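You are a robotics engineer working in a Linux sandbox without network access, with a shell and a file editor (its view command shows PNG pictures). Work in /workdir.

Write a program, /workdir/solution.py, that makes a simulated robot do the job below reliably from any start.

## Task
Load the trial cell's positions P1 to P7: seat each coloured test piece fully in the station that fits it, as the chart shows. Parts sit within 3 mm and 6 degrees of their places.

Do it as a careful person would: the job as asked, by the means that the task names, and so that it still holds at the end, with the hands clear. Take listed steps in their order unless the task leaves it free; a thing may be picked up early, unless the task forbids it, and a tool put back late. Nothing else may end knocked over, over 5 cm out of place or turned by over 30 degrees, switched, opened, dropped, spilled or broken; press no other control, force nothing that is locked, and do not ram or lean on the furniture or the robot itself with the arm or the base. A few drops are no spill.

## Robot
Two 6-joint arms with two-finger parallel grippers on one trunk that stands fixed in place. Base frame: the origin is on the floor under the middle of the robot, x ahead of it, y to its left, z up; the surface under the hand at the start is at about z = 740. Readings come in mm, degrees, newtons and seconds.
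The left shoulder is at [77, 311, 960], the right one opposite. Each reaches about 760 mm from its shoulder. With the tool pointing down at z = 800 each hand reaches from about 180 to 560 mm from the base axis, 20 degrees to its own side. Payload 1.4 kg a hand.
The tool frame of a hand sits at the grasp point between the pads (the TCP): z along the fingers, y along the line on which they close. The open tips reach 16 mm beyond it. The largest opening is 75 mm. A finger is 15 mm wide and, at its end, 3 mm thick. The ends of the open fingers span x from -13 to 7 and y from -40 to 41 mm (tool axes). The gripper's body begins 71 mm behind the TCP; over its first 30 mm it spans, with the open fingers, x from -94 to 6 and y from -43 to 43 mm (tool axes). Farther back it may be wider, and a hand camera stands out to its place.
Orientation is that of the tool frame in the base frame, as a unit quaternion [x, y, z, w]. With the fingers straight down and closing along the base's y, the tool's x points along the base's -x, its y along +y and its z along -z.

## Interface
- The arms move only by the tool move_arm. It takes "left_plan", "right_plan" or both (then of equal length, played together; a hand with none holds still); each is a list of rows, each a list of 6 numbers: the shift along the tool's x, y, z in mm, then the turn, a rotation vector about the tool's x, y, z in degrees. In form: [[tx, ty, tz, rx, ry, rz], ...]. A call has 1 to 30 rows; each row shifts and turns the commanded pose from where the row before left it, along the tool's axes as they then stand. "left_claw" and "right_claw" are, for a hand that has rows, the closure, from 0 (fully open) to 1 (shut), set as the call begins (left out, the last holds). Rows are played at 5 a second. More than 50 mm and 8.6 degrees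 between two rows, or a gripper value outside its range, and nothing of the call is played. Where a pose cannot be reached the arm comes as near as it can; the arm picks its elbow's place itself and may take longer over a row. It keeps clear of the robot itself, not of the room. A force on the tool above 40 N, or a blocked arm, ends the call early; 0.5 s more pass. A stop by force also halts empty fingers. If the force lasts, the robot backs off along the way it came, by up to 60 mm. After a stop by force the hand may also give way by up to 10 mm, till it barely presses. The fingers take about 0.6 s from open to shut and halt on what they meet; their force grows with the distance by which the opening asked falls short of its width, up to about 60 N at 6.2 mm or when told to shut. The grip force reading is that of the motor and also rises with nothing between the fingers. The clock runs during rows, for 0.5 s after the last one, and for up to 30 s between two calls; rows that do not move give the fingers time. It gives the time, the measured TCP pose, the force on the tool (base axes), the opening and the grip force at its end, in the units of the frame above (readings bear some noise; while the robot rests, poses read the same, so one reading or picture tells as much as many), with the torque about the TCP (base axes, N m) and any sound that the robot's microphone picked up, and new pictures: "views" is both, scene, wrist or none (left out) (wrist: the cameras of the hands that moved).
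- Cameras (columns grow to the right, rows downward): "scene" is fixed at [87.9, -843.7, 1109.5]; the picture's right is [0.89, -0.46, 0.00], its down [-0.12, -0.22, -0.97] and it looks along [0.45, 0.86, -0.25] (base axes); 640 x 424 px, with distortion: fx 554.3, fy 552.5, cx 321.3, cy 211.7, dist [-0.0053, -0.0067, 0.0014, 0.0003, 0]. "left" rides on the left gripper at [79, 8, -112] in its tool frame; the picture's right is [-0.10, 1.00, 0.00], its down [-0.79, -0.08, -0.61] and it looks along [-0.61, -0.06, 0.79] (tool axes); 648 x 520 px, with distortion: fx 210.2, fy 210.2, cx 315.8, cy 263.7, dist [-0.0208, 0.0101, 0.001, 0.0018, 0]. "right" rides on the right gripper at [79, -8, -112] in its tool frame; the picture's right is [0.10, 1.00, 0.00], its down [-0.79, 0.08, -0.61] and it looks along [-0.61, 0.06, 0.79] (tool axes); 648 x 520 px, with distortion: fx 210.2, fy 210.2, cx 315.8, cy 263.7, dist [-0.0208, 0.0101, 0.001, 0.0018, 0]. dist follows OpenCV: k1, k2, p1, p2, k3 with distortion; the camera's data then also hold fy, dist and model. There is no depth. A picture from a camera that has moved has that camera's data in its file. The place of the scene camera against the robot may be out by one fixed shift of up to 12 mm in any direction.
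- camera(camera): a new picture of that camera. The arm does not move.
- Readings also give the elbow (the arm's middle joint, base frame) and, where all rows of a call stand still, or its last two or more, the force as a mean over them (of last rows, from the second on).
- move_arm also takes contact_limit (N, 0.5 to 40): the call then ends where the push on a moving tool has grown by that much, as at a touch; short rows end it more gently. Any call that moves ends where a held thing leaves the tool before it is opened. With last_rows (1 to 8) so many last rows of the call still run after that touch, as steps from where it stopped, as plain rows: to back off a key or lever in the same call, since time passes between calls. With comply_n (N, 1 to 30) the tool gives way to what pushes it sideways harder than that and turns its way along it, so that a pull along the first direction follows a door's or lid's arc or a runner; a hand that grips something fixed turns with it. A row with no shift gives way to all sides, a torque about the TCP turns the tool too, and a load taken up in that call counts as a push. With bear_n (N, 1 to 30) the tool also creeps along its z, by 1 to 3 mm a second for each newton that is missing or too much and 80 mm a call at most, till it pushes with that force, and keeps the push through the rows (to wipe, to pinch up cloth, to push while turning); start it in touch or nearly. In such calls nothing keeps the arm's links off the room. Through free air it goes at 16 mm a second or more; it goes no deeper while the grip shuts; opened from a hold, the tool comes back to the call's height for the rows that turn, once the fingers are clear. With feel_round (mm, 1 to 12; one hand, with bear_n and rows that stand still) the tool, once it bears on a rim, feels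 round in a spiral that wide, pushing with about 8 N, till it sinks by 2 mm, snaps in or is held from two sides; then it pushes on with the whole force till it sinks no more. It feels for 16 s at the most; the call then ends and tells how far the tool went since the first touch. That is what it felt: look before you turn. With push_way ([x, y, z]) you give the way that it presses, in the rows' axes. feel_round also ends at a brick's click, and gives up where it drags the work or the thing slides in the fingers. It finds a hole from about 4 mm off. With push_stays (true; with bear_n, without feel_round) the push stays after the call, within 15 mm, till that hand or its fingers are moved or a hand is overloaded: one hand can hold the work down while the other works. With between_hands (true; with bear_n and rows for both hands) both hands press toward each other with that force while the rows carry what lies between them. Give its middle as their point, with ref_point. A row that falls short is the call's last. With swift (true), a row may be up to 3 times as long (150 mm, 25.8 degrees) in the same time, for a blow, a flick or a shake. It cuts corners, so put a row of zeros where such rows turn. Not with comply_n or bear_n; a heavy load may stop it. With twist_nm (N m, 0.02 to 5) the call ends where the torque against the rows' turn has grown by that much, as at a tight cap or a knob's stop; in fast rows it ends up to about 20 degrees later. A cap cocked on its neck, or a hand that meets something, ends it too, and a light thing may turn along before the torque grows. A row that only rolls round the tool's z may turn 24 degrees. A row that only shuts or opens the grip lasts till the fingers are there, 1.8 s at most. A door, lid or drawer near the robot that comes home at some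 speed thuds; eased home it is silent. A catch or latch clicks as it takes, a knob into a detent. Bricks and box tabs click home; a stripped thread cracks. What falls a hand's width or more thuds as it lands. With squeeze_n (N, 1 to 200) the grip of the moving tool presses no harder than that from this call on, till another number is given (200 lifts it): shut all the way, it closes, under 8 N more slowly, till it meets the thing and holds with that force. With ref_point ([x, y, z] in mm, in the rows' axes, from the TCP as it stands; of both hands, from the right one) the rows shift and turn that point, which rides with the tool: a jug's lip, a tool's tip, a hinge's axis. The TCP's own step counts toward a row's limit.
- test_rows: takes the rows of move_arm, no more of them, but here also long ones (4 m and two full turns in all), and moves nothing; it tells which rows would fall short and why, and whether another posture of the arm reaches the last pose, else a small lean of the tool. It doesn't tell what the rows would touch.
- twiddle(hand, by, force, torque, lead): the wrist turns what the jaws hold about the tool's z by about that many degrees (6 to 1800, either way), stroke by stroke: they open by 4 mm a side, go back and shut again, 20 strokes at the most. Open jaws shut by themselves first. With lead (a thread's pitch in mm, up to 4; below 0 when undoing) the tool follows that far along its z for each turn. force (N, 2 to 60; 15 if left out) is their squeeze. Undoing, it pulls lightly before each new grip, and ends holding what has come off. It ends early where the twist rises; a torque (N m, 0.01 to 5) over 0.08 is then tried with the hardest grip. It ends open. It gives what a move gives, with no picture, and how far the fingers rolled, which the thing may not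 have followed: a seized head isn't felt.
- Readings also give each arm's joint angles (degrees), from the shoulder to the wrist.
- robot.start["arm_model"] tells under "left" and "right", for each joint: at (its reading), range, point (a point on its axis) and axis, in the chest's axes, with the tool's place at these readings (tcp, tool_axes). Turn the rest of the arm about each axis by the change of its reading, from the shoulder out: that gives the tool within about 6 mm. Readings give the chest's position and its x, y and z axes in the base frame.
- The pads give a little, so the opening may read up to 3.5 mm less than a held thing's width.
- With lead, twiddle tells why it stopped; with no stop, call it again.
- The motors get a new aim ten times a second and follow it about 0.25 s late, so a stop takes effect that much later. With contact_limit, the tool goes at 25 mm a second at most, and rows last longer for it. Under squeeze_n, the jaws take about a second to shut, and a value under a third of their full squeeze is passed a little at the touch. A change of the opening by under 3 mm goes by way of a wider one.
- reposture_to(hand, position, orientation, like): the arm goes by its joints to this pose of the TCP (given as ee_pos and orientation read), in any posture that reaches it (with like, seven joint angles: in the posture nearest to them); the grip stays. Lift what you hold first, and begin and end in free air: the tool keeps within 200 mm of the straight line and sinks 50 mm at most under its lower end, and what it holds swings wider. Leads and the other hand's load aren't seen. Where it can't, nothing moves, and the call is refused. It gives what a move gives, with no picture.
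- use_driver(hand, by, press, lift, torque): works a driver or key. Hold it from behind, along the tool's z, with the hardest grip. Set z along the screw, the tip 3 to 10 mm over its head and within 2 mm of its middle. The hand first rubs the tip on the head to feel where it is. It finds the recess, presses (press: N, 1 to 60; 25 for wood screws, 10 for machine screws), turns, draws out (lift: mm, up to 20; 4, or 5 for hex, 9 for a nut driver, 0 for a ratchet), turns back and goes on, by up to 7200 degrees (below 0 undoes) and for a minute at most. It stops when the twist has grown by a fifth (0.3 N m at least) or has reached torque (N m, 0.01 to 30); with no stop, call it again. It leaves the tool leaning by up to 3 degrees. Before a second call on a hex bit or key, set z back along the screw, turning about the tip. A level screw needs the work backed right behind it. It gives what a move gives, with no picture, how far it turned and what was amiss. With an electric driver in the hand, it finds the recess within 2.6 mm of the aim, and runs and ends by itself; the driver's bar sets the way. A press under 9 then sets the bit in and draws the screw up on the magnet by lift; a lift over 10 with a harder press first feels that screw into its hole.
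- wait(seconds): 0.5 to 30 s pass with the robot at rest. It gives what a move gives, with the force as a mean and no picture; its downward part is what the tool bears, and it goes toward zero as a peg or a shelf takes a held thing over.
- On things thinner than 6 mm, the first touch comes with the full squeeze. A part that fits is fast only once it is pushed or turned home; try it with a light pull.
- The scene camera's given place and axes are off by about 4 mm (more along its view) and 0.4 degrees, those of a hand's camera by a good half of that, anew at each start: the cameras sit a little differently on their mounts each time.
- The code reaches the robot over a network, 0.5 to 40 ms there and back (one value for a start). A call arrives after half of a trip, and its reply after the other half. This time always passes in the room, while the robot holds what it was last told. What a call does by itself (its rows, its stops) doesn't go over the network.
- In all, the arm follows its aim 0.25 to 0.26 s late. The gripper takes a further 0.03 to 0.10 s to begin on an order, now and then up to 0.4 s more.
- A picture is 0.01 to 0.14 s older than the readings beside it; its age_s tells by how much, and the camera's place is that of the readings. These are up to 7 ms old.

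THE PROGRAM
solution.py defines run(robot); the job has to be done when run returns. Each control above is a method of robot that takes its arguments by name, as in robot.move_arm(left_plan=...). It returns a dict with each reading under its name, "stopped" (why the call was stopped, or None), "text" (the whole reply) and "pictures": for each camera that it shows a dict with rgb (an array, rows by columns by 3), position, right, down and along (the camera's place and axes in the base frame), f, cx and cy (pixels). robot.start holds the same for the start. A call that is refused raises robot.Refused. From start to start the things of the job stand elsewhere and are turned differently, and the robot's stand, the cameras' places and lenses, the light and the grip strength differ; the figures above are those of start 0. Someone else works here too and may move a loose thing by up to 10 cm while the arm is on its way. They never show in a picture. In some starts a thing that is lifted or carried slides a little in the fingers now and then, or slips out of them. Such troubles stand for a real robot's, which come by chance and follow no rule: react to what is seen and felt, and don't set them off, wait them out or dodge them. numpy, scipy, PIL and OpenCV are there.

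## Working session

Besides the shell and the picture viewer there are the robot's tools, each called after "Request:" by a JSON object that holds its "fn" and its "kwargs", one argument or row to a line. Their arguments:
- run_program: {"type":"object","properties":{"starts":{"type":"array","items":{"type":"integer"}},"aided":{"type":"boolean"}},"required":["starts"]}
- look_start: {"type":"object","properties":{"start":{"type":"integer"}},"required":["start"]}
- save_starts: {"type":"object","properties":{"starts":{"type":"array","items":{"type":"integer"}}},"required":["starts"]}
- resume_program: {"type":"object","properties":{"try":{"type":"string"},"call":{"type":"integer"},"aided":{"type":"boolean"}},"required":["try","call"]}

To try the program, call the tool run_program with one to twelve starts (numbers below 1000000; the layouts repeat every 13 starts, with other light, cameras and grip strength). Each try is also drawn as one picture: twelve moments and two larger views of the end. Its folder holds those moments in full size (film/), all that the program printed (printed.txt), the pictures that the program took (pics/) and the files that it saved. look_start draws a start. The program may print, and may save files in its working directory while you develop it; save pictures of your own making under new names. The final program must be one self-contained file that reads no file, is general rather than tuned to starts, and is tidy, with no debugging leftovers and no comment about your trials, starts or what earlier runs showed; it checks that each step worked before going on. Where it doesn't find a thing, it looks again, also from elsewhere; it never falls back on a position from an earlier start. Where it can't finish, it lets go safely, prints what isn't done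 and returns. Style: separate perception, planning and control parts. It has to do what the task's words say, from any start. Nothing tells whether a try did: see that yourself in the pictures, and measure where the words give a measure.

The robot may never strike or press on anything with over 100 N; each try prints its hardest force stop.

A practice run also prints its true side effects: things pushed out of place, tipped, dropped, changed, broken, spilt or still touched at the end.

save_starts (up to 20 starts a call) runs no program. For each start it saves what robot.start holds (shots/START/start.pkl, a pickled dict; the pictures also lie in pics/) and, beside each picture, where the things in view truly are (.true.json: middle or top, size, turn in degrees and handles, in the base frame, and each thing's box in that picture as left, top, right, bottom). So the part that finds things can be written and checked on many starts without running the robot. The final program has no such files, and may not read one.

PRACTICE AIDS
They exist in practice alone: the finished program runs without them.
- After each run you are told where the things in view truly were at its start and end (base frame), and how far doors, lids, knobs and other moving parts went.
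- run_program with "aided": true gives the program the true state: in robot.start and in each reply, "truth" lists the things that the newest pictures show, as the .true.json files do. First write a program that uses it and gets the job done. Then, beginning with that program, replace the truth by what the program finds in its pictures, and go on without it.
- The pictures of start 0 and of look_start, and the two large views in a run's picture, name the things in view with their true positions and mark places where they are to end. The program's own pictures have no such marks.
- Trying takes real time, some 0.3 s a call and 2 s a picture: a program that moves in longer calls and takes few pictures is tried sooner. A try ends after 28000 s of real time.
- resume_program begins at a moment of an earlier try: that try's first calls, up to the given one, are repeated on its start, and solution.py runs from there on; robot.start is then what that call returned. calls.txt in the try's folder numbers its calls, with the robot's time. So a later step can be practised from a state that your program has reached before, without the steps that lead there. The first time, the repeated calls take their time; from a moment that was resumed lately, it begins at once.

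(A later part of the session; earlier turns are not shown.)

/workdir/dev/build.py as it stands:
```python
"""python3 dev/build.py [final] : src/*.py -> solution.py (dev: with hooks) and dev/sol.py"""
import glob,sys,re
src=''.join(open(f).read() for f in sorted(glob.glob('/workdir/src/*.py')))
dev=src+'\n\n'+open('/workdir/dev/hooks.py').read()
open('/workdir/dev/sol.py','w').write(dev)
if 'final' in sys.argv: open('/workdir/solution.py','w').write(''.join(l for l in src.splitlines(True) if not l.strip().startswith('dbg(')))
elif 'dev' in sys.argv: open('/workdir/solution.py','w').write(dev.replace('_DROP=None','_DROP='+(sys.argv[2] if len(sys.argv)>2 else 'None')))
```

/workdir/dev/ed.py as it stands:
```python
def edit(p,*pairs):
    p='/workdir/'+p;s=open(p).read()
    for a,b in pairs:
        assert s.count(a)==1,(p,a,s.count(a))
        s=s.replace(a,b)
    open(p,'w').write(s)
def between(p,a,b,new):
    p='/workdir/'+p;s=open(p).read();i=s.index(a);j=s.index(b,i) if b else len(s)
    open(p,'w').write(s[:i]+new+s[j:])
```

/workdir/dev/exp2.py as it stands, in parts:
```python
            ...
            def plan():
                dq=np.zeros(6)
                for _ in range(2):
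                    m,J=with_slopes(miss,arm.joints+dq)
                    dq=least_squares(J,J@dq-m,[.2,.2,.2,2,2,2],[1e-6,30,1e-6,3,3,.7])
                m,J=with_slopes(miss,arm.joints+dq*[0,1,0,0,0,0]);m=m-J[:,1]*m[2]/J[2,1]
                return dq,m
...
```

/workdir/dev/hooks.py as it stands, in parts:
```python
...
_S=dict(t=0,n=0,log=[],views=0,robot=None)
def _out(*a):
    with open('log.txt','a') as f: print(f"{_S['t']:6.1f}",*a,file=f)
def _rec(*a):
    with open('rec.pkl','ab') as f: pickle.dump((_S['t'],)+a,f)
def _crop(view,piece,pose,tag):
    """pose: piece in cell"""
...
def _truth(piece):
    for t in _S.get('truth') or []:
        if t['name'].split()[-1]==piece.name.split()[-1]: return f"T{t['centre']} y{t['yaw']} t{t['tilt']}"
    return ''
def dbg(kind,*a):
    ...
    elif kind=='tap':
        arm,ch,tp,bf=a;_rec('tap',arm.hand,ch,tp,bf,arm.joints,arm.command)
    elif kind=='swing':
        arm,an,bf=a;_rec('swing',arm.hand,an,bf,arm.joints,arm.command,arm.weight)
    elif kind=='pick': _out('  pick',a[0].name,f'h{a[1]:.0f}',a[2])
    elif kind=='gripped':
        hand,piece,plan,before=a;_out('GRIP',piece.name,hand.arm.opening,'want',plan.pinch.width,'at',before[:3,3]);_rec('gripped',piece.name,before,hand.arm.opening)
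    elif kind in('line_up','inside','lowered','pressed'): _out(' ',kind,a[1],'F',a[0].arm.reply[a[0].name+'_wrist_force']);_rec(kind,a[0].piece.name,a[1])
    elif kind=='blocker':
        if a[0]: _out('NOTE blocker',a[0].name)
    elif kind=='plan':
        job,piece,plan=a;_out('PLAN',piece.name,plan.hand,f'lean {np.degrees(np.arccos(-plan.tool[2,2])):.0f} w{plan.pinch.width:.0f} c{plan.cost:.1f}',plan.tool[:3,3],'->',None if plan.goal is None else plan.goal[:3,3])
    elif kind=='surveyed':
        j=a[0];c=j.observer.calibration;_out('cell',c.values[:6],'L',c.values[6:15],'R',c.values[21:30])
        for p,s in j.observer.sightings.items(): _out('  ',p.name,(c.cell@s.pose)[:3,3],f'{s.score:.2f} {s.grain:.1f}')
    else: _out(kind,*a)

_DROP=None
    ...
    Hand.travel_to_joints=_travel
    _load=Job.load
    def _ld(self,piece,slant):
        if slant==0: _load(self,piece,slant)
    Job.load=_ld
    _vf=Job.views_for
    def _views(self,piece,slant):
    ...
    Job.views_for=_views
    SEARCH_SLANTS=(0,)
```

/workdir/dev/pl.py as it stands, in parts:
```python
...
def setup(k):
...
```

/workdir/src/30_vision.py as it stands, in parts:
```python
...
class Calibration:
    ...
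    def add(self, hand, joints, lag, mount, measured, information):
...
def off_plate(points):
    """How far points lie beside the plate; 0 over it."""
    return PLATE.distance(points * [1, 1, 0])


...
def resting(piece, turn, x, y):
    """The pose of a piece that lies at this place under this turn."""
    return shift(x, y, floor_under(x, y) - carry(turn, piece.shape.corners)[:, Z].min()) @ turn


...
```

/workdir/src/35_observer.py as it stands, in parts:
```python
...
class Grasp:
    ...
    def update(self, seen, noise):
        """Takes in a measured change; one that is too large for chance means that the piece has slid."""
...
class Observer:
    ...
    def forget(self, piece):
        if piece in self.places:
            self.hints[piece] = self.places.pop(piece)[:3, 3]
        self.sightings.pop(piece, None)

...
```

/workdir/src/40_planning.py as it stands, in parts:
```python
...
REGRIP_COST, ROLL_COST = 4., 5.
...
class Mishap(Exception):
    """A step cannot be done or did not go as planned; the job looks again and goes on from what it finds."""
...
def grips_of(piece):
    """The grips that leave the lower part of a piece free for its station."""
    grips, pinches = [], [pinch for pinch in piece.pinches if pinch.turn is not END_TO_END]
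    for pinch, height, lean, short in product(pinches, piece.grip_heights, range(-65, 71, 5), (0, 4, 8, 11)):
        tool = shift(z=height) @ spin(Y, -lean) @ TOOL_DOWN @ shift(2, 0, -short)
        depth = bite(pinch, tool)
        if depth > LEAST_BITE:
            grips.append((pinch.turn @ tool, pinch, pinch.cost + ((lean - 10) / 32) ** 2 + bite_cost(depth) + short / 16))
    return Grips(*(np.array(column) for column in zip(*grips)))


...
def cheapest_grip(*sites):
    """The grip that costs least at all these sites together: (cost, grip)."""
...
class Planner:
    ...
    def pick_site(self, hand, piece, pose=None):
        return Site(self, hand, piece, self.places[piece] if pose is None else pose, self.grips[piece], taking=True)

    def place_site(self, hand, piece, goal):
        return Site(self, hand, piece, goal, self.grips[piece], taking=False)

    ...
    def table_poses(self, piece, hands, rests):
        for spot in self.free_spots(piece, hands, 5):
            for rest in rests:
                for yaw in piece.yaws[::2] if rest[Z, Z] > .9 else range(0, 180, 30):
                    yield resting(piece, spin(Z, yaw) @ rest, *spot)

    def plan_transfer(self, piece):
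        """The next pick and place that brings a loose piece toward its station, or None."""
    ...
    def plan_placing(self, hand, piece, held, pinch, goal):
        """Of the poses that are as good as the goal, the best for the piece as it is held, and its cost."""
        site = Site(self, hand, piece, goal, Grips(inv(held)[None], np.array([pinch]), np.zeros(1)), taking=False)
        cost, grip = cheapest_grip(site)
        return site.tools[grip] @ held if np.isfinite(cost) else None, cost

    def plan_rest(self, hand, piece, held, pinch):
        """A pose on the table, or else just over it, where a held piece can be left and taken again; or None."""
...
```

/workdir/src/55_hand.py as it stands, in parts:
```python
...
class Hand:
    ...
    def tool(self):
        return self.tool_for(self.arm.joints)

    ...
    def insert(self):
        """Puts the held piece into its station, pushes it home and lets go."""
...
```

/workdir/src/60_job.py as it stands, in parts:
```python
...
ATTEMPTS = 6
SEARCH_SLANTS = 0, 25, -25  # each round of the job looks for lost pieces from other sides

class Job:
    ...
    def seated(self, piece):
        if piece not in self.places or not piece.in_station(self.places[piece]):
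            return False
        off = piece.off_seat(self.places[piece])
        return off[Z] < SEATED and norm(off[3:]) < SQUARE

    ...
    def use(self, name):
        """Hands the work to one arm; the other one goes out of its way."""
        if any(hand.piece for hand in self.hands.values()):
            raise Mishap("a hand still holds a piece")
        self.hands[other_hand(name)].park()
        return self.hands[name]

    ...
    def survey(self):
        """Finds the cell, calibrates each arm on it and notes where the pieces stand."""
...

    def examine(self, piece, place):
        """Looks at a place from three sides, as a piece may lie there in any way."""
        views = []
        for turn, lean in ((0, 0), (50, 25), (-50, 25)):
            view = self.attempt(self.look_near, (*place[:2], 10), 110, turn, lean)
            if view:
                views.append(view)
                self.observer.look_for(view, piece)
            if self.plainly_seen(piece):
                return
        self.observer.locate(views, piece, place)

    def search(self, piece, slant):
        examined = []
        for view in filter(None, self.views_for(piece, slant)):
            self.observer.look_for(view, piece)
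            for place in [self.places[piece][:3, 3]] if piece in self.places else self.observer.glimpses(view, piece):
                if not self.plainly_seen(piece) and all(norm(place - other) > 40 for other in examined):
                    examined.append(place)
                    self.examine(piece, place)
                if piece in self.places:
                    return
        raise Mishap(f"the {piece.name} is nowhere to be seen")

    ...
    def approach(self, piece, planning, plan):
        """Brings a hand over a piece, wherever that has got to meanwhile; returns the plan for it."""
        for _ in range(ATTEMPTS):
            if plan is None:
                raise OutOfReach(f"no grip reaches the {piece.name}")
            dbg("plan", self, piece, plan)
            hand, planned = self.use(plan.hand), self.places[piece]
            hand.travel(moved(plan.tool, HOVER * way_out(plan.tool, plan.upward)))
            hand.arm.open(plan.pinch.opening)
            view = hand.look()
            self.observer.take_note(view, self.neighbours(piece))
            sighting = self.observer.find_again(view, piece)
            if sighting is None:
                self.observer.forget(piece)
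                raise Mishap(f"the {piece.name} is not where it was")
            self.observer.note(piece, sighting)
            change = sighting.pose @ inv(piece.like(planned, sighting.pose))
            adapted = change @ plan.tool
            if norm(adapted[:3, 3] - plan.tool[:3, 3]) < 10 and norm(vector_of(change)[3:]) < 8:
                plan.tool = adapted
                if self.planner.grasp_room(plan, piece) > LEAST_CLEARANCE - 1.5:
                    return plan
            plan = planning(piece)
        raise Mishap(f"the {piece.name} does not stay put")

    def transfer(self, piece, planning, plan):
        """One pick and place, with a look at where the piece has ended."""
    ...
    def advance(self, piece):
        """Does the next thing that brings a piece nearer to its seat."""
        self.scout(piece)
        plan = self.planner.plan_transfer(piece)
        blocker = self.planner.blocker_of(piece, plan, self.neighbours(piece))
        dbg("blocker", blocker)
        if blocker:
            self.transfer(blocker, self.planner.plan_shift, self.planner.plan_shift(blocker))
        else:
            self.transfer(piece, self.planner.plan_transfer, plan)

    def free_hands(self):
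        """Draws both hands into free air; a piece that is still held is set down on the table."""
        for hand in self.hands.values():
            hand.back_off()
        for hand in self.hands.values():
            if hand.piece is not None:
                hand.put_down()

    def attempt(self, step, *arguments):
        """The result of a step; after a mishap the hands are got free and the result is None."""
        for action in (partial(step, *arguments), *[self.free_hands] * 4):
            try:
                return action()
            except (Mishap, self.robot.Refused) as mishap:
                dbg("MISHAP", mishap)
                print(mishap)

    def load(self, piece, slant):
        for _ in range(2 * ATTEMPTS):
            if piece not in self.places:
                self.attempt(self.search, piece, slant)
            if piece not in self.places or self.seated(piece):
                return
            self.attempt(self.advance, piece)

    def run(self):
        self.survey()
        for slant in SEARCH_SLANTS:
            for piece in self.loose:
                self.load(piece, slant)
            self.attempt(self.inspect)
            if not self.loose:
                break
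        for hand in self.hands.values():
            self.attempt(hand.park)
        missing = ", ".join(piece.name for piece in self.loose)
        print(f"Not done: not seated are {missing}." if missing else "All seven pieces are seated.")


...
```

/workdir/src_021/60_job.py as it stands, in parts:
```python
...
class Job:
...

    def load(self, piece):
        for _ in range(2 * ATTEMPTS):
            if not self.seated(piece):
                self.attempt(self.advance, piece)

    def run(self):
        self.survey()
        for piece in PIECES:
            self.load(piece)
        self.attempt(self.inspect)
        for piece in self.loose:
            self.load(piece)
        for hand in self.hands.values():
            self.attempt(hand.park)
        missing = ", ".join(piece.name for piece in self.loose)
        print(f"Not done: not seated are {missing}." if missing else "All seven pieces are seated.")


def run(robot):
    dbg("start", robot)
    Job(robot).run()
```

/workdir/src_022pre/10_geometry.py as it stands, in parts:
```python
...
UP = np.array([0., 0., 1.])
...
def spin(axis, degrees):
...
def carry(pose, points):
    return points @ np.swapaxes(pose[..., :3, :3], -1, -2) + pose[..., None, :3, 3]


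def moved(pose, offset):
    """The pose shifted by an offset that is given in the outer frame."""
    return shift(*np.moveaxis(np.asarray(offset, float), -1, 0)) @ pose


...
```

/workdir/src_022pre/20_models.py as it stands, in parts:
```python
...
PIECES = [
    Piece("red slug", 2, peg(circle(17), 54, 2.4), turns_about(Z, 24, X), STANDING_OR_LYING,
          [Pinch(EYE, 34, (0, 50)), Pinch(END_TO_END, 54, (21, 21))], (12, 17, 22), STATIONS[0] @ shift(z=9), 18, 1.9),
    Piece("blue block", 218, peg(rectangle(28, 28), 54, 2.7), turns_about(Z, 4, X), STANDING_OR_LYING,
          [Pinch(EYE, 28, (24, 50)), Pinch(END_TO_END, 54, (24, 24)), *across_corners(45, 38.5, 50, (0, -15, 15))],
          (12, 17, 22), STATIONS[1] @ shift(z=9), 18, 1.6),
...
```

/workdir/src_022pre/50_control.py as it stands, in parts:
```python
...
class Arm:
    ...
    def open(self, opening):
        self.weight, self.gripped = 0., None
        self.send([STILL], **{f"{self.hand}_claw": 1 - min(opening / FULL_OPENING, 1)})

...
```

```bash
cd /workdir && cat > /tmp/e3.py <<'EOF'
import sys; sys.path.insert(0,'/workdir/dev')
from ed import *
edit('src/60_job.py',('raise OutOfReach(','raise Mishap('),
('''        """Does the next thing that brings a piece nearer to its seat."""''','''        """Does the next thing that brings a piece nearer to its seat; tells whether there was one."""'''),
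('''        else:
            self.transfer(piece, self.planner.plan_transfer, plan)
''','''        elif plan:
            self.transfer(piece, self.planner.plan_transfer, plan)
        else:
            print(f"no grip reaches the {piece.name}")
        dbg("NOTE no grip" if not (blocker or plan) else "blocker", None)
        return bool(blocker or plan)
'''),
('SEARCH_SLANTS = 0, 25, -25  # each round of the job looks for lost pieces from other sides','SEARCH_SLANTS = (0, 25, -25) * 5'),
('''    def examine(self, piece, place):''','''    def examine(self, piece, place, slant):'''),
('(*place[:2], 10), 110, turn, lean)','(*place[:2], 10), 110, turn + slant, lean)'),
('self.examine(piece, place)','self.examine(piece, place, slant)'))
between('src/60_job.py','    def load(self','        for hand in self.hands.values():\n            self.attempt(hand.park)','''    def load(self, piece):
        """Goes on with a piece till it is seated. After a mishap it is looked for anew, from other sides."""
        went_well, dead_ends = True, 0
        for slant in SEARCH_SLANTS:
            if not (went_well and piece in self.places):
                self.observer.forget(piece)
                self.attempt(self.search, piece, slant)
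            if self.seated(piece):
                return
            went_well = piece in self.places and self.attempt(self.advance, piece)
            dead_ends += went_well is False
            if dead_ends == 3:
                return

    def run(self):
        self.survey()
        for _ in range(2):
            for piece in self.loose:
                self.load(piece)
            self.attempt(self.inspect)
''')
edit('src/60_job.py',('''            self.attempt(self.inspect)
''','''            self.attempt(self.inspect)
            if not self.loose:
                break
'''),
('except (Mishap, self.robot.Refused) as mishap:\n                dbg("MISHAP", mishap)','except (Mishap, self.robot.Refused, ValueError, cv2.error) as mishap:\n                dbg("MISHAP", mishap)'))
edit('dev/hooks.py',
('''    _load=Job.load
    def _ld(self,piece,slant):
        if slant==0: _load(self,piece,slant)
    Job.load=_ld
''','''    _load=Job.load;_S['loaded']=set()
    def _ld(self,piece):
        if piece not in _S['loaded'] and PIECES.index(piece) in _DROP.get('only',range(7)): _S['loaded'].add(piece);_load(self,piece)
    Job.load=_ld
'''),
('''    SEARCH_SLANTS=(0,)
''',''),
('''    elif kind=='blocker':''','''    elif kind=='located':
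        views,piece,pose,score,_=a;_out('NOTE located',piece.name,f'{score:.2f}',pose[:3,3],pose[2,:3],len(views),_truth(piece));_rec('located',piece.name,pose,score,_S.get('truth'))
        for v in views: _crop(v,piece,pose,f'located {score:.2f}')
    elif kind=='glimpses':
        if a[1]: _out('NOTE glimpses',a[0],np.array(a[1])[:,:2].round().tolist())
    elif kind=='MISHAP':
        _out('MISHAP',a[0])
        if not isinstance(a[0],Mishap): _out('NOTE',traceback.format_exc())
    elif kind=='blocker':'''),
("f'lean {np.degrees(np.arccos(-plan.tool[2,2])):.0f} w{plan.pinch.width:.0f} c{plan.cost:.1f}'","f'lean {np.degrees(np.arccos(-plan.tool[2,2])):.0f} w{plan.pinch.width:.0f}+{plan.pinch.room:.0f} c{plan.cost:.1f}'"))
EOF
python3 /tmp/e3.py; python3 dev/build.py; cat > dev/a33.py <<'EOF'
"""whole plan chains on synthetic rests: a33.py first last"""
import sys,time,pickle; sys.path.insert(0,'/workdir/dev')
from pl import *
np.set_printoptions(precision=1,suppress=True,linewidth=200)
R=pickle.load(open('/workdir/dev/rests1.pkl','rb'));PL={}
def chain_of(pl,places,p):
    out=''
    for step in range(5):
        t=time.time();plan=pl.plan_transfer(p);t=time.time()-t
        if plan is None: return out+f' NONE({t:.0f}s)'
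        out+=f' | {plan.hand[0]} c{plan.cost:.0f} w{plan.pinch.width:.0f}+{plan.pinch.room:.0f} l{np.degrees(np.arccos(-plan.tool[2,2])):.0f} {t:.0f}s'
        if plan.goal is None: return out+' seated'
        g=plan.goal;h=carry(g,p.shape.corners)[:,2].min()+12;out+=f' ->{"up" if abs(g[2,2])>.9 else "ly"}'+(f' h{h:.0f}' if h>1 else '');places[p]=moved(g,-h*UP)
    return out+' LOOP'
if __name__=='__main__':
  for n in range(int(sys.argv[1]),int(sys.argv[2])):
    k,P=R[n];p=PIECES[k]
    lay=(n//10+n)%13
    if lay not in PL: PL[lay]=setup(lay);PL[lay]+=(dict(PL[lay][1]),)
    pl,places,first=PL[lay];places.clear();places.update(first);places.update({q:q.seat for q in PIECES[:k]});places[p]=P
    if any(norm(places[q][:3,3]-P[:3,3])<50 for q in PIECES[k+1:] if q in places): continue
    print(n,'L',lay,p.name.split()[1],P[:3,3].round(),P[2,:3],chain_of(pl,places,p),flush=True)
EOF
export OPENBLAS_NUM_THREADS=1; python3 -c "
import pickle;print(len(pickle.load(open('/workdir/dev/rests1.pkl','rb'))))"; (timeout 550 python3 dev/a33.py 0 30 > /tmp/o1 2>&1 &) ; timeout 550 python3 dev/a33.py 30 60 > /tmp/o2 2>&1; sleep 5; cat /tmp/o1 /tmp/o2
```

```text
400
0 L 0 block [ 57. 132.  14.] [-0. -1. -0.]  NONE(0s)
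1 L 1 plug [69.  2. 15.] [ 0.6 -0.8  0. ]  NONE(0s)
2 L 2 key [134. -23.   8.] [-0.  1.  0.]  NONE(1s)
3 L 3 slug [  3. 159.  42.] [-0.7 -0.7 -0. ]  | l c6 w34+24 l55 2s seated
4 L 4 bush [ 51. 127.  17.] [-0.8  0.6  0. ]  NONE(1s)
5 L 5 shaft [  0. -54.  34.] [ 0.   1.  -0.2]  | l c11 w30+24 l44 2s seated
6 L 6 link [ 65. -73.  11.] [-0. -0. -1.]  | r c29 w64+11 l46 1s seated
7 L 7 block [37. 66. 14.] [-0.  1. -0.]  | r c6 w54+13 l50 4s ->ly | r c4 w28+24 l35 0s seated
8 L 8 plug [ 39. -12.  13.] [-0.9 -0.5  0. ]  | r c29 w26+9 l37 2s ->ly h6 | r c13 w30+12 l35 0s seated
9 L 9 key [  -9. -100.   24.] [ 0.  0. -1.]  | r c4 w44+24 l35 4s seated
10 L 11 block [-29. 128.  14.] [-1.  0.  0.]  | l c2 w54+16 l10 6s ->ly | l c4 w28+24 l35 0s seated
11 L 12 plug [53. 57. 13.] [ 0. -1. -0.]  NONE(1s)
12 L 0 key [ -33. -101.   22.] [-1.  0. -0.]  | l c11 w16+24 l55 0s ->up | r c4 w44+24 l50 0s seated
13 L 1 slug [-44. 128.  17.] [-0.6 -0.8  0. ]  | l c19 w34+24 l45 0s seated
14 L 2 bush [-39.  40.  22.] [-0. -0.  1.]  | r c0 w34+24 l20 1s seated
15 L 3 shaft [ 57. -44.  15.] [0.  0.7 0.7]  NONE(1s)
16 L 4 link [  -7. -165.   39.] [ 0.  1. -0.]  | r c13 w64+11 l45 1s seated
17 L 5 block [-37. 209.  14.] [-1.  0.  0.]  | l c6 w28+24 l25 0s seated
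18 L 6 plug [-110.  -40.    1.] [-0.  1.  0.]  | r c18 w30+12 l30 0s seated
19 L 7 key [ -13. -260.   -4.] [ 0. -1. -0.]  | r c9 w44+11 l30 2s ->ly | r c7 w44+11 l30 2s ->ly | r c7 w44+11 l30 2s ->ly | r c7 w44+11 l30 2s ->ly | r c7 w44+11 l30 2s ->ly LOOP
20 L 9 block [-87. -47.   9.] [ 1.  -0.1  0.2]  | r c7 w28+24 l13 1s seated
21 L 10 plug [-122.  136.    1.] [-0.9 -0.5 -0. ]  | l c13 w30+12 l35 0s seated
22 L 11 key [  -8. -119.   24.] [ 0. -0. -1.]  | l c5 w44+24 l35 2s seated
23 L 12 slug [  0. 107.  17.] [-1.  -0.2 -0. ]  | l c4 w54+13 l16 9s ->ly | l c5 w34+24 l35 0s seated
24 L 0 bush [-4.  2. 17.] [-0.9  0.5  0. ]  | r c6 w44+12 l37 9s ->ly | r c5 w34+24 l35 0s seated
/workdir/dev/a33.py:11: RuntimeWarning: invalid value encountered in arccos
  out+=f' | {plan.hand[0]} c{plan.cost:.0f} w{plan.pinch.width:.0f}+{plan.pinch.room:.0f} l{np.degrees(np.arccos(-plan.tool[2,2])):.0f} {t:.0f}s'
25 L 1 shaft [  37. -116.   15.] [ 0.  -0.7 -0.7]  | r c28 w30+9 l51 2s ->ly | r c14 w30+24 lnan 1s seated
26 L 2 link [ 95. -56.  12.] [ 0.  1. -0.]  NONE(0s)
27 L 3 block [-24. 124.  14.] [ 1. -0. -0.]  | l c17 w28+24 l55 0s ->up | l c5 w28+24 l65 0s seated
30 L 7 block [193.  62.   2.] [-1. -0.  0.]  NONE(1s)
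31 L 8 plug [-121.  -70.    1.] [ 0.9  0.5 -0. ]  | r c20 w30+12 l50 0s ->up | r c0 w26+24 l25 0s seated
32 L 9 key [  23. -125.   24.] [0. 0. 1.]  | r c4 w44+24 l35 2s seated
33 L 10 slug [-54. 157.  17.] [-0.3  1.  -0. ]  | r c14 w34+24 l45 1s ->up | l c0 w34+24 l10 1s seated
34 L 11 bush [-43. -26.  17.] [-0.2  1.   0. ]  | l c8 w34+24 l35 1s seated
35 L 12 shaft [-40. -39.  15.] [-0.   0.7 -0.7]  | l c18 w30+9 l40 7s ->ly | l c9 w30+24 l25 1s seated
36 L 0 link [ -41. -193.   11.] [ 0.  0. -1.]  | r c13 w64+11 l35 2s seated
37 L 1 block [-95. 109.   2.] [-1. -0.  0.]  | l c18 w28+24 l21 1s seated
38 L 2 plug [160.  38.  13.] [-0.9 -0.5  0. ]  NONE(1s)
39 L 3 key [ 38. -64.  24.] [-0. -0. -1.]  | r c28 w46+12 l50 8s ->up | r c12 w44+24 l65 1s seated
40 L 5 block [55. 55. 14.] [ 1.  0. -0.]  | r c15 w28+9 l40 2s ->up | l c1 w28+24 l40 1s seated
41 L 6 plug [230. -62.   1.] [0.9 0.5 0. ]  NONE(0s)
42 L 7 key [ 117. -194.    8.] [0. 1. 0.]  NONE(1s)
43 L 8 slug [ 13. 221.  17.] [ 0.9  0.3 -0. ]  | l c8 w34+24 l53 0s seated
44 L 9 bush [-94. 152.   5.] [ 0.8 -0.7  0. ]  | l c12 w34+24 l37 1s seated
45 L 10 shaft [ 46. -22.  15.] [ 0.  -0.7 -0.7]  | r c21 w30+9 l50 4s ->ly | l c10 w30+24 l30 1s seated
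46 L 11 link [  55. -152.   12.] [-0. -1. -0.]  | r c25 w64+11 l45 0s seated
47 L 12 block [-52. 158.  14.] [ 1. -0. -0.]  | l c15 w28+24 l40 2s ->up | l c1 w28+24 l40 0s seated
48 L 0 plug [-120.   80.   16.] [-0. -0.  1.]  | l c0 w26+24 l30 0s seated
49 L 1 key [ 101. -174.   24.] [-0. -0.  1.]  | r c7 w16+9 l50 3s ->up | r c4 w44+24 l60 0s seated
51 L 4 plug [-6. 18. 28.] [ 0.  0. -1.]  | r c3 w26+24 l40 5s seated
52 L 5 key [ -46. -148.   24.] [ 0.  0. -1.]  | l c3 w44+24 l55 2s seated
54 L 7 bush [-43.  -8.  17.] [ 1.   0.3 -0. ]  | r c11 w34+24 l50 0s seated
55 L 8 shaft [ 8. 15. 15.] [0. 1. 0.]  NONE(2s)
56 L 9 link [-40. -30.  12.] [-0. -1.  0.]  | r c15 w64+11 l20 5s ->ly | r c16 w64+11 l35 0s seated
57 L 10 block [-17. 258.   2.] [ 0. -1.  0.]  | l c2 w54+17 l20 5s ->ly | l c4 w28+24 l35 0s seated
58 L 11 plug [ 205. -160.    1.] [ 0.9 -0.5 -0. ]  NONE(0s)
59 L 12 key [  52. -151.    8.] [ 0. -1. -0.]  NONE(1s)
```

```bash
cd /workdir && sed -i 's/range(-65, 71, 5), (0, 4, 8, 11))/range(-65, 71, 5), (0, 4, 8, 11, 14))/' src/40_planning.py && python3 dev/build.py && cat > dev/a34.py <<'EOF'
"""chains for lying pieces on the open table"""
import sys; sys.path.insert(0,'/workdir/dev')
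from a33 import *
rng=np.random.default_rng(int(sys.argv[1]));PL={}
for n in range(int(sys.argv[2])):
    k=n%7;p=PIECES[k];lay=int(rng.integers(13))
    if lay not in PL: PL[lay]=setup(lay);PL[lay]+=(dict(PL[lay][1]),)
    pl,places,first=PL[lay];places.clear();places.update(first);places.update({q:q.seat for q in PIECES[:k]})
    while 1:
        x,y=rng.uniform(-330,150),rng.uniform(-600,600)
        if off_plate(np.array([x,y,0]))>30 and all(norm(places[q][:2,3]-[x,y])>60 for q in places if q is not p): break
    P=places[p]=resting(p,spin(Z,rng.uniform(0,360))@p.rests[max(1,int(rng.integers(len(p.rests))))%len(p.rests)],x,y)
    print(n,'L',lay,p.name.split()[1],P[:3,3].round(),P[2,:3],chain_of(pl,places,p),flush=True)
EOF
export OPENBLAS_NUM_THREADS=1; (timeout 550 python3 dev/a34.py 1 42 > /tmp/o1 2>&1 &) ; timeout 550 python3 dev/a34.py 2 42 > /tmp/o2 2>&1; sleep 15; cat /tmp/o1 /tmp/o2 | sort -k4,4
```

```text
1 L 3 block [-127.  393.    2.] [0. 1. 0.]  | l c22 w28+24 l35 2s ->up | l c5 w28+24 l65 0s seated
1 L 4 block [  20. -375.    2.] [0. 1. 0.]  | r c10 w28+24 l50 1s ->up | r c0 w28+24 l10 0s seated
15 L 12 block [-310. -245.    2.] [0. 1. 0.]  | r c5 w28+24 l25 0s seated
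15 L 3 block [  71. -262.    2.] [0. 1. 0.]  | r c17 w28+24 l50 0s ->up | l c5 w28+24 l65 0s seated
22 L 0 block [-230.   76.    2.] [0. 1. 0.]  | l c6 w28+24 l20 0s seated
22 L 3 block [-128. -473.    2.] [0. 1. 0.]  | r c15 w28+24 l50 0s ->up | l c5 w28+24 l65 0s seated
29 L 2 block [ -90. -507.    2.] [0. 1. 0.]  | r c6 w28+24 l35 0s seated
29 L 4 block [-61. 256.   2.] [0. 1. 0.]  | r c4 w28+24 l35 0s seated
36 L 6 block [ 136. -257.    2.] [0. 1. 0.]  | r c15 w28+9 l41 6s ->ly | r c5 w28+24 l20 0s seated
36 L 9 block [ 137. -279.    2.] [0. 1. 0.]  | r c14 w28+24 l35 0s ->up | l c1 w28+24 l45 1s seated
8 L 10 block [-36. 501.   2.] [0. 1. 0.]  | l c6 w28+24 l20 0s seated
8 L 11 block [ -79. -341.    2.] [0. 1. 0.]  | r c9 w28+24 l35 0s ->up | l c1 w28+24 l35 0s seated
16 L 3 bush [-324. -244.    5.] [0. 1. 0.]  | r c5 w34+24 l35 0s seated
16 L 9 bush [ 56. 556.   5.] [0. 1. 0.]  | l c7 w34+24 l35 0s seated
2 L 7 bush [-258.  -81.    5.] [0. 1. 0.]  | r c8 w34+24 l20 1s seated
2 L 8 bush [-317.  304.    5.] [0. 1. 0.]  | l c5 w34+24 l35 0s seated
23 L 0 bush [-241.  -52.    5.] [0. 1. 0.]  | r c5 w34+24 l35 1s seated
23 L 4 bush [-166.   52.    5.] [0. 1. 0.]  | r c7 w34+24 l25 1s seated
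30 L 6 bush [-191. -473.    5.] [0. 1. 0.]  | r c5 w34+24 l35 0s seated
30 L 7 bush [-266.    7.    5.] [0. 1. 0.]  | r c6 w34+24 l35 1s seated
37 L 5 bush [-188.  181.    5.] [0. 1. 0.]  | l c5 w34+24 l35 1s seated
37 L 5 bush [-230.  486.    5.] [0. 1. 0.]  | l c5 w34+24 l35 0s seated
9 L 0 bush [101. 402.   5.] [0. 1. 0.]  | l c11 w34+24 l50 1s ->up | l c0 w34+24 l30 0s seated
9 L 6 bush [-110. -525.    5.] [0. 1. 0.]  | r c10 w34+24 l50 0s ->up | l c0 w34+24 l30 0s seated
12 L 2 key [-320.  400.   -4.] [0. 1. 0.]  | l c6 w48+12 l30 2s ->ly | l c6 w48+12 l30 4s ->ly | l c6 w48+12 l30 4s ->ly | l c6 w48+12 l30 4s ->ly | l c6 w48+12 l30 4s ->ly LOOP
12 L 7 key [ -2. 345.  10.] [-1.  0.  0.]  | l c11 w16+24 l50 1s ->up | r c2 w44+24 l35 0s seated
19 L 11 key [-228.  398.   10.] [-1.  0.  0.]  | l c12 w16+24 l30 0s ->up | l c2 w44+24 l40 0s seated
19 L 5 key [-154.   28.   10.] [-1.  0.  0.]  | r c11 w16+24 l55 0s ->up | r c2 w44+24 l40 0s seated
26 L 0 key [-145.  -64.   -4.] [0. 1. 0.]  | l c10 w44+24 l25 0s seated
26 L 6 key [-111.  104.   -4.] [0. 1. 0.]  | l c11 w44+24 l25 0s seated
33 L 3 key [-219.  409.   10.] [-1.  0.  0.]  | l c19 w16+24 l35 5s ->up | r c12 w44+24 l65 4s seated
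33 L 6 key [   5. -496.   10.] [-1.  0.  0.]  | r c10 w16+24 l55 0s ->up | r c3 w44+24 l55 0s seated
40 L 1 key [-269. -333.   -4.] [0. 1. 0.]  | r c8 w44+24 l35 0s seated
40 L 10 key [ 132. -583.   10.] [-1.  0.  0.]  | r c15 w16+24 l55 1s ->up | r c2 w44+24 l40 0s seated
5 L 2 key [-97. 577.  -4.] [0. 1. 0.]  | l c17 w44+24 l35 0s ->up | r c2 w44+24 l35 0s seated
5 L 5 key [ 98. 331.  10.] [-1.  0.  0.]  | l c10 w16+24 l35 1s ->up | r c2 w44+24 l40 0s seated
13 L 3 link [-88. 525.   0.] [0. 1. 0.]  | l c29 w64+11 l50 1s ->up | r c4 w24+24 l35 0s seated
13 L 7 link [-238. -502.    0.] [0. 1. 0.]  | r c16 w64+11 l35 0s seated
20 L 1 link [-229.  -71.    0.] [0. 1. 0.]  | l c24 w64+11 l35 0s ->up | r c4 w24+24 l30 0s seated
20 L 10 link [-251. -150.    0.] [0. 1. 0.]  | r c17 w64+11 l30 0s seated
27 L 11 link [-68. 351.   0.] [0. 1. 0.]  | l c28 w64+11 l50 1s ->up | r c4 w24+24 l15 1s seated
27 L 9 link [-155.  -62.    0.] [0. 1. 0.]  | l c27 w64+11 l26 1s seated
34 L 12 link [-140.  529.    0.] [0. 1. 0.]  | l c17 w64+11 l35 0s seated
34 L 7 link [  98. -310.    0.] [0. 1. 0.]  | r c5 w22+14 l50 2s ->ly | r c16 w64+11 l35 0s seated
41 L 1 link [ 83. 279.   0.] [0. 1. 0.]  | l c34 w64+11 l50 1s ->up | r c4 w24+24 l30 0s seated
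41 L 8 link [ 106. -276.    0.] [0. 1. 0.]  | r c38 w64+9 l51 1s ->up | r c4 w24+24 l15 0s seated
6 L 12 link [-104.  233.    0.] [0. 1. 0.]  | l c18 w64+11 l35 0s seated
6 L 9 link [ -70. -268.    0.] [0. 1. 0.]  | r c35 w64+11 l21 1s seated
10 L 11 plug [ -45. -288.    1.] [0. 1. 0.]  | r c18 w30+12 l50 0s ->up | l c0 w26+24 l10 0s seated
10 L 12 plug [-46. 319.   1.] [0. 1. 0.]  | l c35 w30+12 l45 2s ->up | l c0 w26+24 l15 0s seated
17 L 0 plug [ -47. -571.    1.] [0. 1. 0.]  | r c19 w30+12 l50 0s ->up | l c0 w26+24 l30 0s seated
17 L 7 plug [-277. -531.    1.] [0. 1. 0.]  | r c18 w30+12 l55 0s seated
24 L 11 plug [ 86. 353.   1.] [0. 1. 0.]  | l c34 w30+12 l51 0s seated
24 L 12 plug [-213. -292.    1.] [0. 1. 0.]  | r c12 w30+12 l35 0s seated
3 L 10 plug [-112. -439.    1.] [0. 1. 0.]  | r c12 w30+12 l35 0s seated
3 L 12 plug [-26. 561.   1.] [0. 1. 0.]  | l c14 w30+12 l35 0s seated
31 L 0 plug [  -8. -354.    1.] [0. 1. 0.]  | r c19 w30+12 l50 0s ->up | l c0 w26+24 l30 0s seated
31 L 12 plug [-258.  558.    1.] [0. 1. 0.]  | l c18 w30+12 l50 0s ->up | l c0 w26+24 l15 0s seated
38 L 1 plug [-93. 496.   1.] [0. 1. 0.]  | l c19 w30+12 l50 0s ->up | r c1 w26+24 l35 0s seated
38 L 3 plug [ 150. -285.    1.] [0. 1. 0.]  | r c26 w30+12 l55 0s ->up | l c1 w26+24 l35 0s seated
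11 L 2 shaft [-248. -383.    3.] [0. 0. 1.]  | r c4 w30+24 l5 1s seated
11 L 6 shaft [-85. 304.   3.] [0. 0. 1.]  | l c6 w30+24 l45 0s seated
18 L 4 shaft [-177. -541.    3.] [0. 0. 1.]  | r c4 w30+24 l10 0s seated
18 L 5 shaft [ -13. -305.    3.] [0. 0. 1.]  | r c7 w30+24 l10 2s seated
25 L 12 shaft [ -35. -497.    3.] [0. 0. 1.]  | r c9 w30+24 l0 1s seated
25 L 3 shaft [-268. -149.    3.] [0. 0. 1.]  | l c7 w30+24 l50 1s seated
32 L 2 shaft [135. 533.   3.] [0. 0. 1.]  | l c17 w30+24 l51 1s seated
32 L 9 shaft [  22. -375.    3.] [0. 0. 1.]  | r c4 w30+24 l10 1s seated
39 L 11 shaft [-276. -365.    3.] [0. 0. 1.]  | r c10 w30+24 l15 1s seated
39 L 7 shaft [-156.  313.    3.] [0. 0. 1.]  | l c6 w30+24 l45 1s seated
4 L 11 shaft [-204.  300.    3.] [0. 0. 1.]  | l c4 w30+24 l20 1s seated
4 L 4 shaft [-240. -185.    3.] [0. 0. 1.]  NONE(0s)
0 L 10 slug [-187.  377.    5.] [0. 1. 0.]  | l c5 w34+24 l35 0s seated
0 L 6 slug [ 126. -427.    5.] [0. 1. 0.]  | r c1 w54+16 l45 4s ->ly | r c5 w34+24 l35 0s seated
14 L 0 slug [ 133. -328.    5.] [0. 1. 0.]  | r c10 w34+24 l50 0s ->up | l c0 w34+24 l20 0s seated
14 L 8 slug [-198. -591.    5.] [0. 1. 0.]  | r c10 w34+24 l55 0s ->up | l c0 w34+24 l20 0s seated
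21 L 7 slug [-193.  492.    5.] [0. 1. 0.]  | l c5 w34+24 l35 0s seated
21 L 8 slug [-244. -124.    5.] [0. 1. 0.]  | r c5 w34+24 l35 0s seated
28 L 1 slug [-53. 566.   5.] [0. 1. 0.]  | l c10 w34+24 l45 0s seated
28 L 10 slug [-40. 561.   5.] [0. 1. 0.]  | l c5 w34+24 l35 0s seated
35 L 12 slug [-147.    5.    5.] [0. 1. 0.]  | l c12 w34+24 l20 1s seated
35 L 5 slug [-57. 553.   5.] [0. 1. 0.]  | l c7 w34+24 l55 0s seated
7 L 1 slug [-233.  461.    5.] [0. 1. 0.]  | l c11 w34+24 l45 1s seated
7 L 12 slug [ -82. -461.    5.] [0. 1. 0.]  | r c10 w34+24 l55 0s ->up | l c0 w34+24 l10 0s seated
```

```bash
cd /workdir && cat > /tmp/e4.py <<'EOF'
import sys; sys.path.insert(0,'/workdir/dev')
from ed import *
between('src/40_planning.py','    def plan_rest(self','    # ---- looking','''    def plan_rest(self, hand, piece, held, pinch):
        """A pose on the table, or else just over it, where a held piece can be left and taken again; or None."""
        station = min((self.place_site(name, piece, piece.seat) for name in self.hands), key=cheapest_grip)
        best, best_cost = None, np.inf
        for height, hands in product((0, 6, 14, 25), ((hand, station.hand), (hand,))):
            for goal in self.table_poses(piece, hands, piece.rests):
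                pose, cost = self.plan_placing(hand, piece, held, pinch, moved(goal, height * UP))
                cost += REGRIP_COST * (goal[Z, Z] < .9)
                if cost + cheapest_grip(station)[0] + 2 < best_cost:
                    regrip = self.pick_site(station.hand, piece, goal)
                    cost += min(cheapest_grip(regrip, station)[0], cheapest_grip(regrip)[0] + 8 * REGRIP_COST, 100)
                    best, best_cost = (pose, cost) if cost < best_cost else (best, best_cost)
            if best is not None:
                return best
        return None

''')
EOF
python3 /tmp/e4.py; python3 dev/build.py; export OPENBLAS_NUM_THREADS=1; sed -i 's/k=n%7;/k=int(sys.argv[3]) if len(sys.argv)>3 else n%7;/' dev/a34.py;  (timeout 550 python3 dev/a34.py 3 30 5 > /tmp/o1 2>&1 &) ; timeout 550 python3 dev/a34.py 4 30 5 > /tmp/o2 2>&1; sleep 15; cat /tmp/o1 /tmp/o2 | sort -k4,4
```

```text
  out+=f' | {plan.hand[0]} c{plan.cost:.0f} w{plan.pinch.width:.0f}+{plan.pinch.room:.0f} l{np.degrees(np.arccos(-plan.tool[2,2])):.0f} {t:.0f}s'
0 L 10 key [-216.  362.   -4.] [0. 1. 0.]  | l c8 w44+24 l35 0s seated
0 L 9 key [-85. 571.  10.] [-1.  0.  0.]  | l c10 w16+24 l55 0s ->up | r c2 w44+24 l35 0s seated
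1 L 0 key [-122.  -25.   -4.] [0. 1. 0.]  | r c8 w44+24 l35 0s seated
1 L 5 key [-149.  362.   -4.] [0. 1. 0.]  | l c9 w44+24 l25 0s seated
10 L 12 key [132. 461.  -4.] [0. 1. 0.]  | l c8 w44+10 l50 1s ->up | l c3 w44+24 l45 0s seated
10 L 7 key [-141.  -24.   10.] [-1.  0.  0.]  | r c9 w16+24 l55 1s ->up | r c2 w44+24 l35 0s seated
11 L 2 key [-190.  445.   10.] [-1.  0.  0.]  | l c10 w16+24 l35 1s ->up | r c2 w44+24 l35 0s seated
11 L 6 key [-310.  498.   10.] [-1.  0.  0.]  | l c11 w16+24 l30 0s ->up | r c3 w44+24 l55 0s seated
12 L 0 key [-198. -149.   10.] [-1.  0.  0.]  | r c11 w16+24 l35 0s ->up | r c4 w44+24 l50 0s seated
12 L 6 key [-138.  135.   -4.] [0. 1. 0.]  | r c17 w44+24 l35 0s seated
13 L 1 key [-124.   -0.   10.] [-1.  0.  0.]  | l c12 w16+24 l55 0s ->up | r c4 w44+24 l60 0s seated
13 L 10 key [ 28. 303.  -4.] [0. 1. 0.]  | l c8 w44+24 l35 0s seated
14 L 11 key [-140. -231.   10.] [-1.  0.  0.]  | r c9 w16+24 l35 0s ->up | l c2 w44+24 l40 0s seated
14 L 12 key [-231.  421.   10.] [-1.  0.  0.]  | l c11 w16+24 l30 0s ->up | l c3 w44+24 l45 0s seated
15 L 11 key [136. 344.  10.] [-1.  0.  0.]  | l c0 w48+18 l40 2s ->ly | l c9 w16+24 l35 0s ->up | l c2 w44+24 l40 0s seated
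15 L 9 key [-142.  452.   -4.] [0. 1. 0.]  | l c10 w44+24 l25 0s seated
16 L 12 key [-153. -498.   -4.] [0. 1. 0.]  | r c11 w44+24 l20 0s seated
16 L 3 key [-292.  345.   -4.] [0. 1. 0.]  | l c11 w44+24 l20 0s seated
17 L 4 key [ -87. -514.   -4.] [0. 1. 0.]  | r c9 w44+10 l50 4s ->up | r c1 w16+24 lnan 0s seated
17 L 9 key [-188.   -9.   -4.] [0. 1. 0.]  | l c10 w44+24 l25 0s seated
18 L 4 key [   8. -494.   -4.] [0. 1. 0.]  | r c8 w48+12 l30 5s ->ly | r c6 w48+12 l30 5s ->ly | r c6 w48+12 l30 3s ->ly | r c6 w48+12 l30 3s ->ly | r c6 w48+12 l30 3s ->ly LOOP
18 L 7 key [  10. -344.   10.] [-1.  0.  0.]  | r c9 w16+24 l55 0s ->up | r c2 w44+24 l35 0s seated
19 L 12 key [-305.  216.   10.] [-1.  0.  0.]  | l c10 w16+24 l35 0s ->up | l c3 w44+24 l45 0s seated
19 L 8 key [ -34. -524.   -4.] [0. 1. 0.]  | r c7 w48+12 l30 3s ->ly | r c7 w48+12 l30 3s ->ly | r c7 w48+12 l30 3s ->ly | r c7 w48+12 l30 3s ->ly | r c7 w48+12 l30 3s ->ly LOOP
2 L 8 key [-275. -131.   10.] [-1.  0.  0.]  | r c11 w16+24 l30 1s ->up | r c3 w44+24 l45 0s seated
2 L 8 key [-69. 483.  10.] [-1.  0.  0.]  | l c11 w16+24 l55 0s ->up | r c3 w44+24 l45 0s seated
20 L 12 key [-146.  -23.   -4.] [0. 1. 0.]  | r c9 w44+24 l30 0s seated
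20 L 2 key [-235.   -6.   -4.] [0. 1. 0.]  | r c8 w44+24 l35 0s seated
21 L 10 key [-43. 522.  10.] [-1.  0.  0.]  | l c11 w16+24 l55 0s ->up | l c3 w44+24 l55 0s seated
21 L 11 key [-73. 329.  -4.] [0. 1. 0.]  | l c8 w48+10 l10 6s ->ly | l c8 w44+24 l35 0s seated
22 L 8 key [ -77. -354.   -4.] [0. 1. 0.]  | r c7 w48+12 l30 3s ->ly | r c7 w48+12 l30 3s ->ly | r c7 w48+12 l30 3s ->ly | r c7 w48+12 l30 3s ->ly | r c7 w48+12 l30 3s ->ly LOOP
22 L 9 key [-260.  233.   -4.] [0. 1. 0.]  | l c9 w44+24 l25 0s seated
23 L 8 key [  25. -380.   10.] [-1.  0.  0.]  | r c11 w16+24 l30 0s ->up | r c3 w44+24 l45 0s seated
23 L 8 key [-147.  491.   -4.] [0. 1. 0.]  | l c7 w48+12 l30 3s ->ly | r c8 w44+24 l35 0s seated
24 L 0 key [-163.  -23.   -4.] [0. 1. 0.]  | r c9 w44+24 l35 0s seated
24 L 4 key [-131.  489.   -4.] [0. 1. 0.]  | l c8 w44+10 l50 1s ->up | r c1 w44+24 l5 0s seated
25 L 3 key [ 27. 537.  -4.] [0. 1. 0.]  | l c8 w44+10 l50 2s ->up | r c12 w44+24 l65 3s seated
25 L 5 key [ -27. -590.   10.] [-1.  0.  0.]  | r c11 w16+24 l55 0s ->up | r c2 w44+24 l40 0s seated
26 L 10 key [ 60. 384.  10.] [-1.  0.  0.]  | l c15 w16+24 l31 1s ->up | r c2 w44+24 l40 0s seated
26 L 9 key [-66. 418.  -4.] [0. 1. 0.]  | l c7 w48+12 l30 6s ->ly | r c8 w44+24 l35 0s seated
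27 L 2 key [-276.  476.   10.] [-1.  0.  0.]  | l c10 w16+24 l35 1s ->up | r c2 w44+24 l35 0s seated
27 L 7 key [-165. -286.   -4.] [0. 1. 0.]  | r c9 w44+24 l30 0s seated
28 L 5 key [-280.  -69.   -4.] [0. 1. 0.]  | l c8 w44+24 l35 0s seated
28 L 7 key [-160.  161.   10.] [-1.  0.  0.]  | r c10 w16+24 l55 0s ->up | r c2 w44+24 l35 0s seated
29 L 4 key [-288. -397.   10.] [-1.  0.  0.]  | r c4 w16+24 l40 0s seated
29 L 8 key [  49. -498.   -4.] [0. 1. 0.]  | r c9 w48+9 l50 2s ->ly | r c8 w44+24 l35 0s seated
3 L 11 key [ 49. 581.  -4.] [0. 1. 0.]  | l c8 w44+10 l50 1s ->up | l c2 w44+24 l40 0s seated
3 L 5 key [-48. 285.  -4.] [0. 1. 0.]  | l c9 w44+24 l30 0s seated
4 L 10 key [-189. -598.   -4.] [0. 1. 0.]  | r c10 w44+24 l35 0s seated
4 L 9 key [ 116. -387.   10.] [-1.  0.  0.]  | r c11 w16+24 l50 0s ->up | r c2 w44+24 l35 0s seated
5 L 12 key [-179.  470.   -4.] [0. 1. 0.]  | l c8 w44+24 l35 0s seated
5 L 3 key [-266.   -3.   10.] [-1.  0.  0.]  | r c22 w16+24 l50 8s ->up | r c12 w44+24 l65 2s seated
6 L 11 key [-223.   27.   -4.] [0. 1. 0.]  | l c10 w44+24 l20 0s seated
6 L 3 key [  41. -564.   -4.] [0. 1. 0.]  | r c8 w44+10 l50 2s ->up | r c13 w44+24 l65 2s seated
7 L 11 key [ -51. -279.   10.] [-1.  0.  0.]  | l c10 w16+24 l55 0s ->up | l c2 w44+24 l40 0s seated
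7 L 6 key [-286.  193.   -4.] [0. 1. 0.]  | l c10 w44+24 l25 0s seated
8 L 0 key [-226.  231.   -4.] [0. 1. 0.]  | l c10 w44+24 l20 0s seated
8 L 12 key [ 26. 267.  -4.] [0. 1. 0.]  | l c8 w44+10 l50 7s ->up | l c3 w44+24 l45 0s seated
9 L 5 key [ 34. 454.  10.] [-1.  0.  0.]  | l c11 w16+24 l55 0s ->up | l c3 w44+24 l55 0s seated
9 L 6 key [-109. -166.   -4.] [0. 1. 0.]  | l c8 w44+10 l50 5s ->up | r c3 w44+24 l55 0s seated
/workdir/dev/a33.py:11: RuntimeWarning: invalid value encountered in arccos
```

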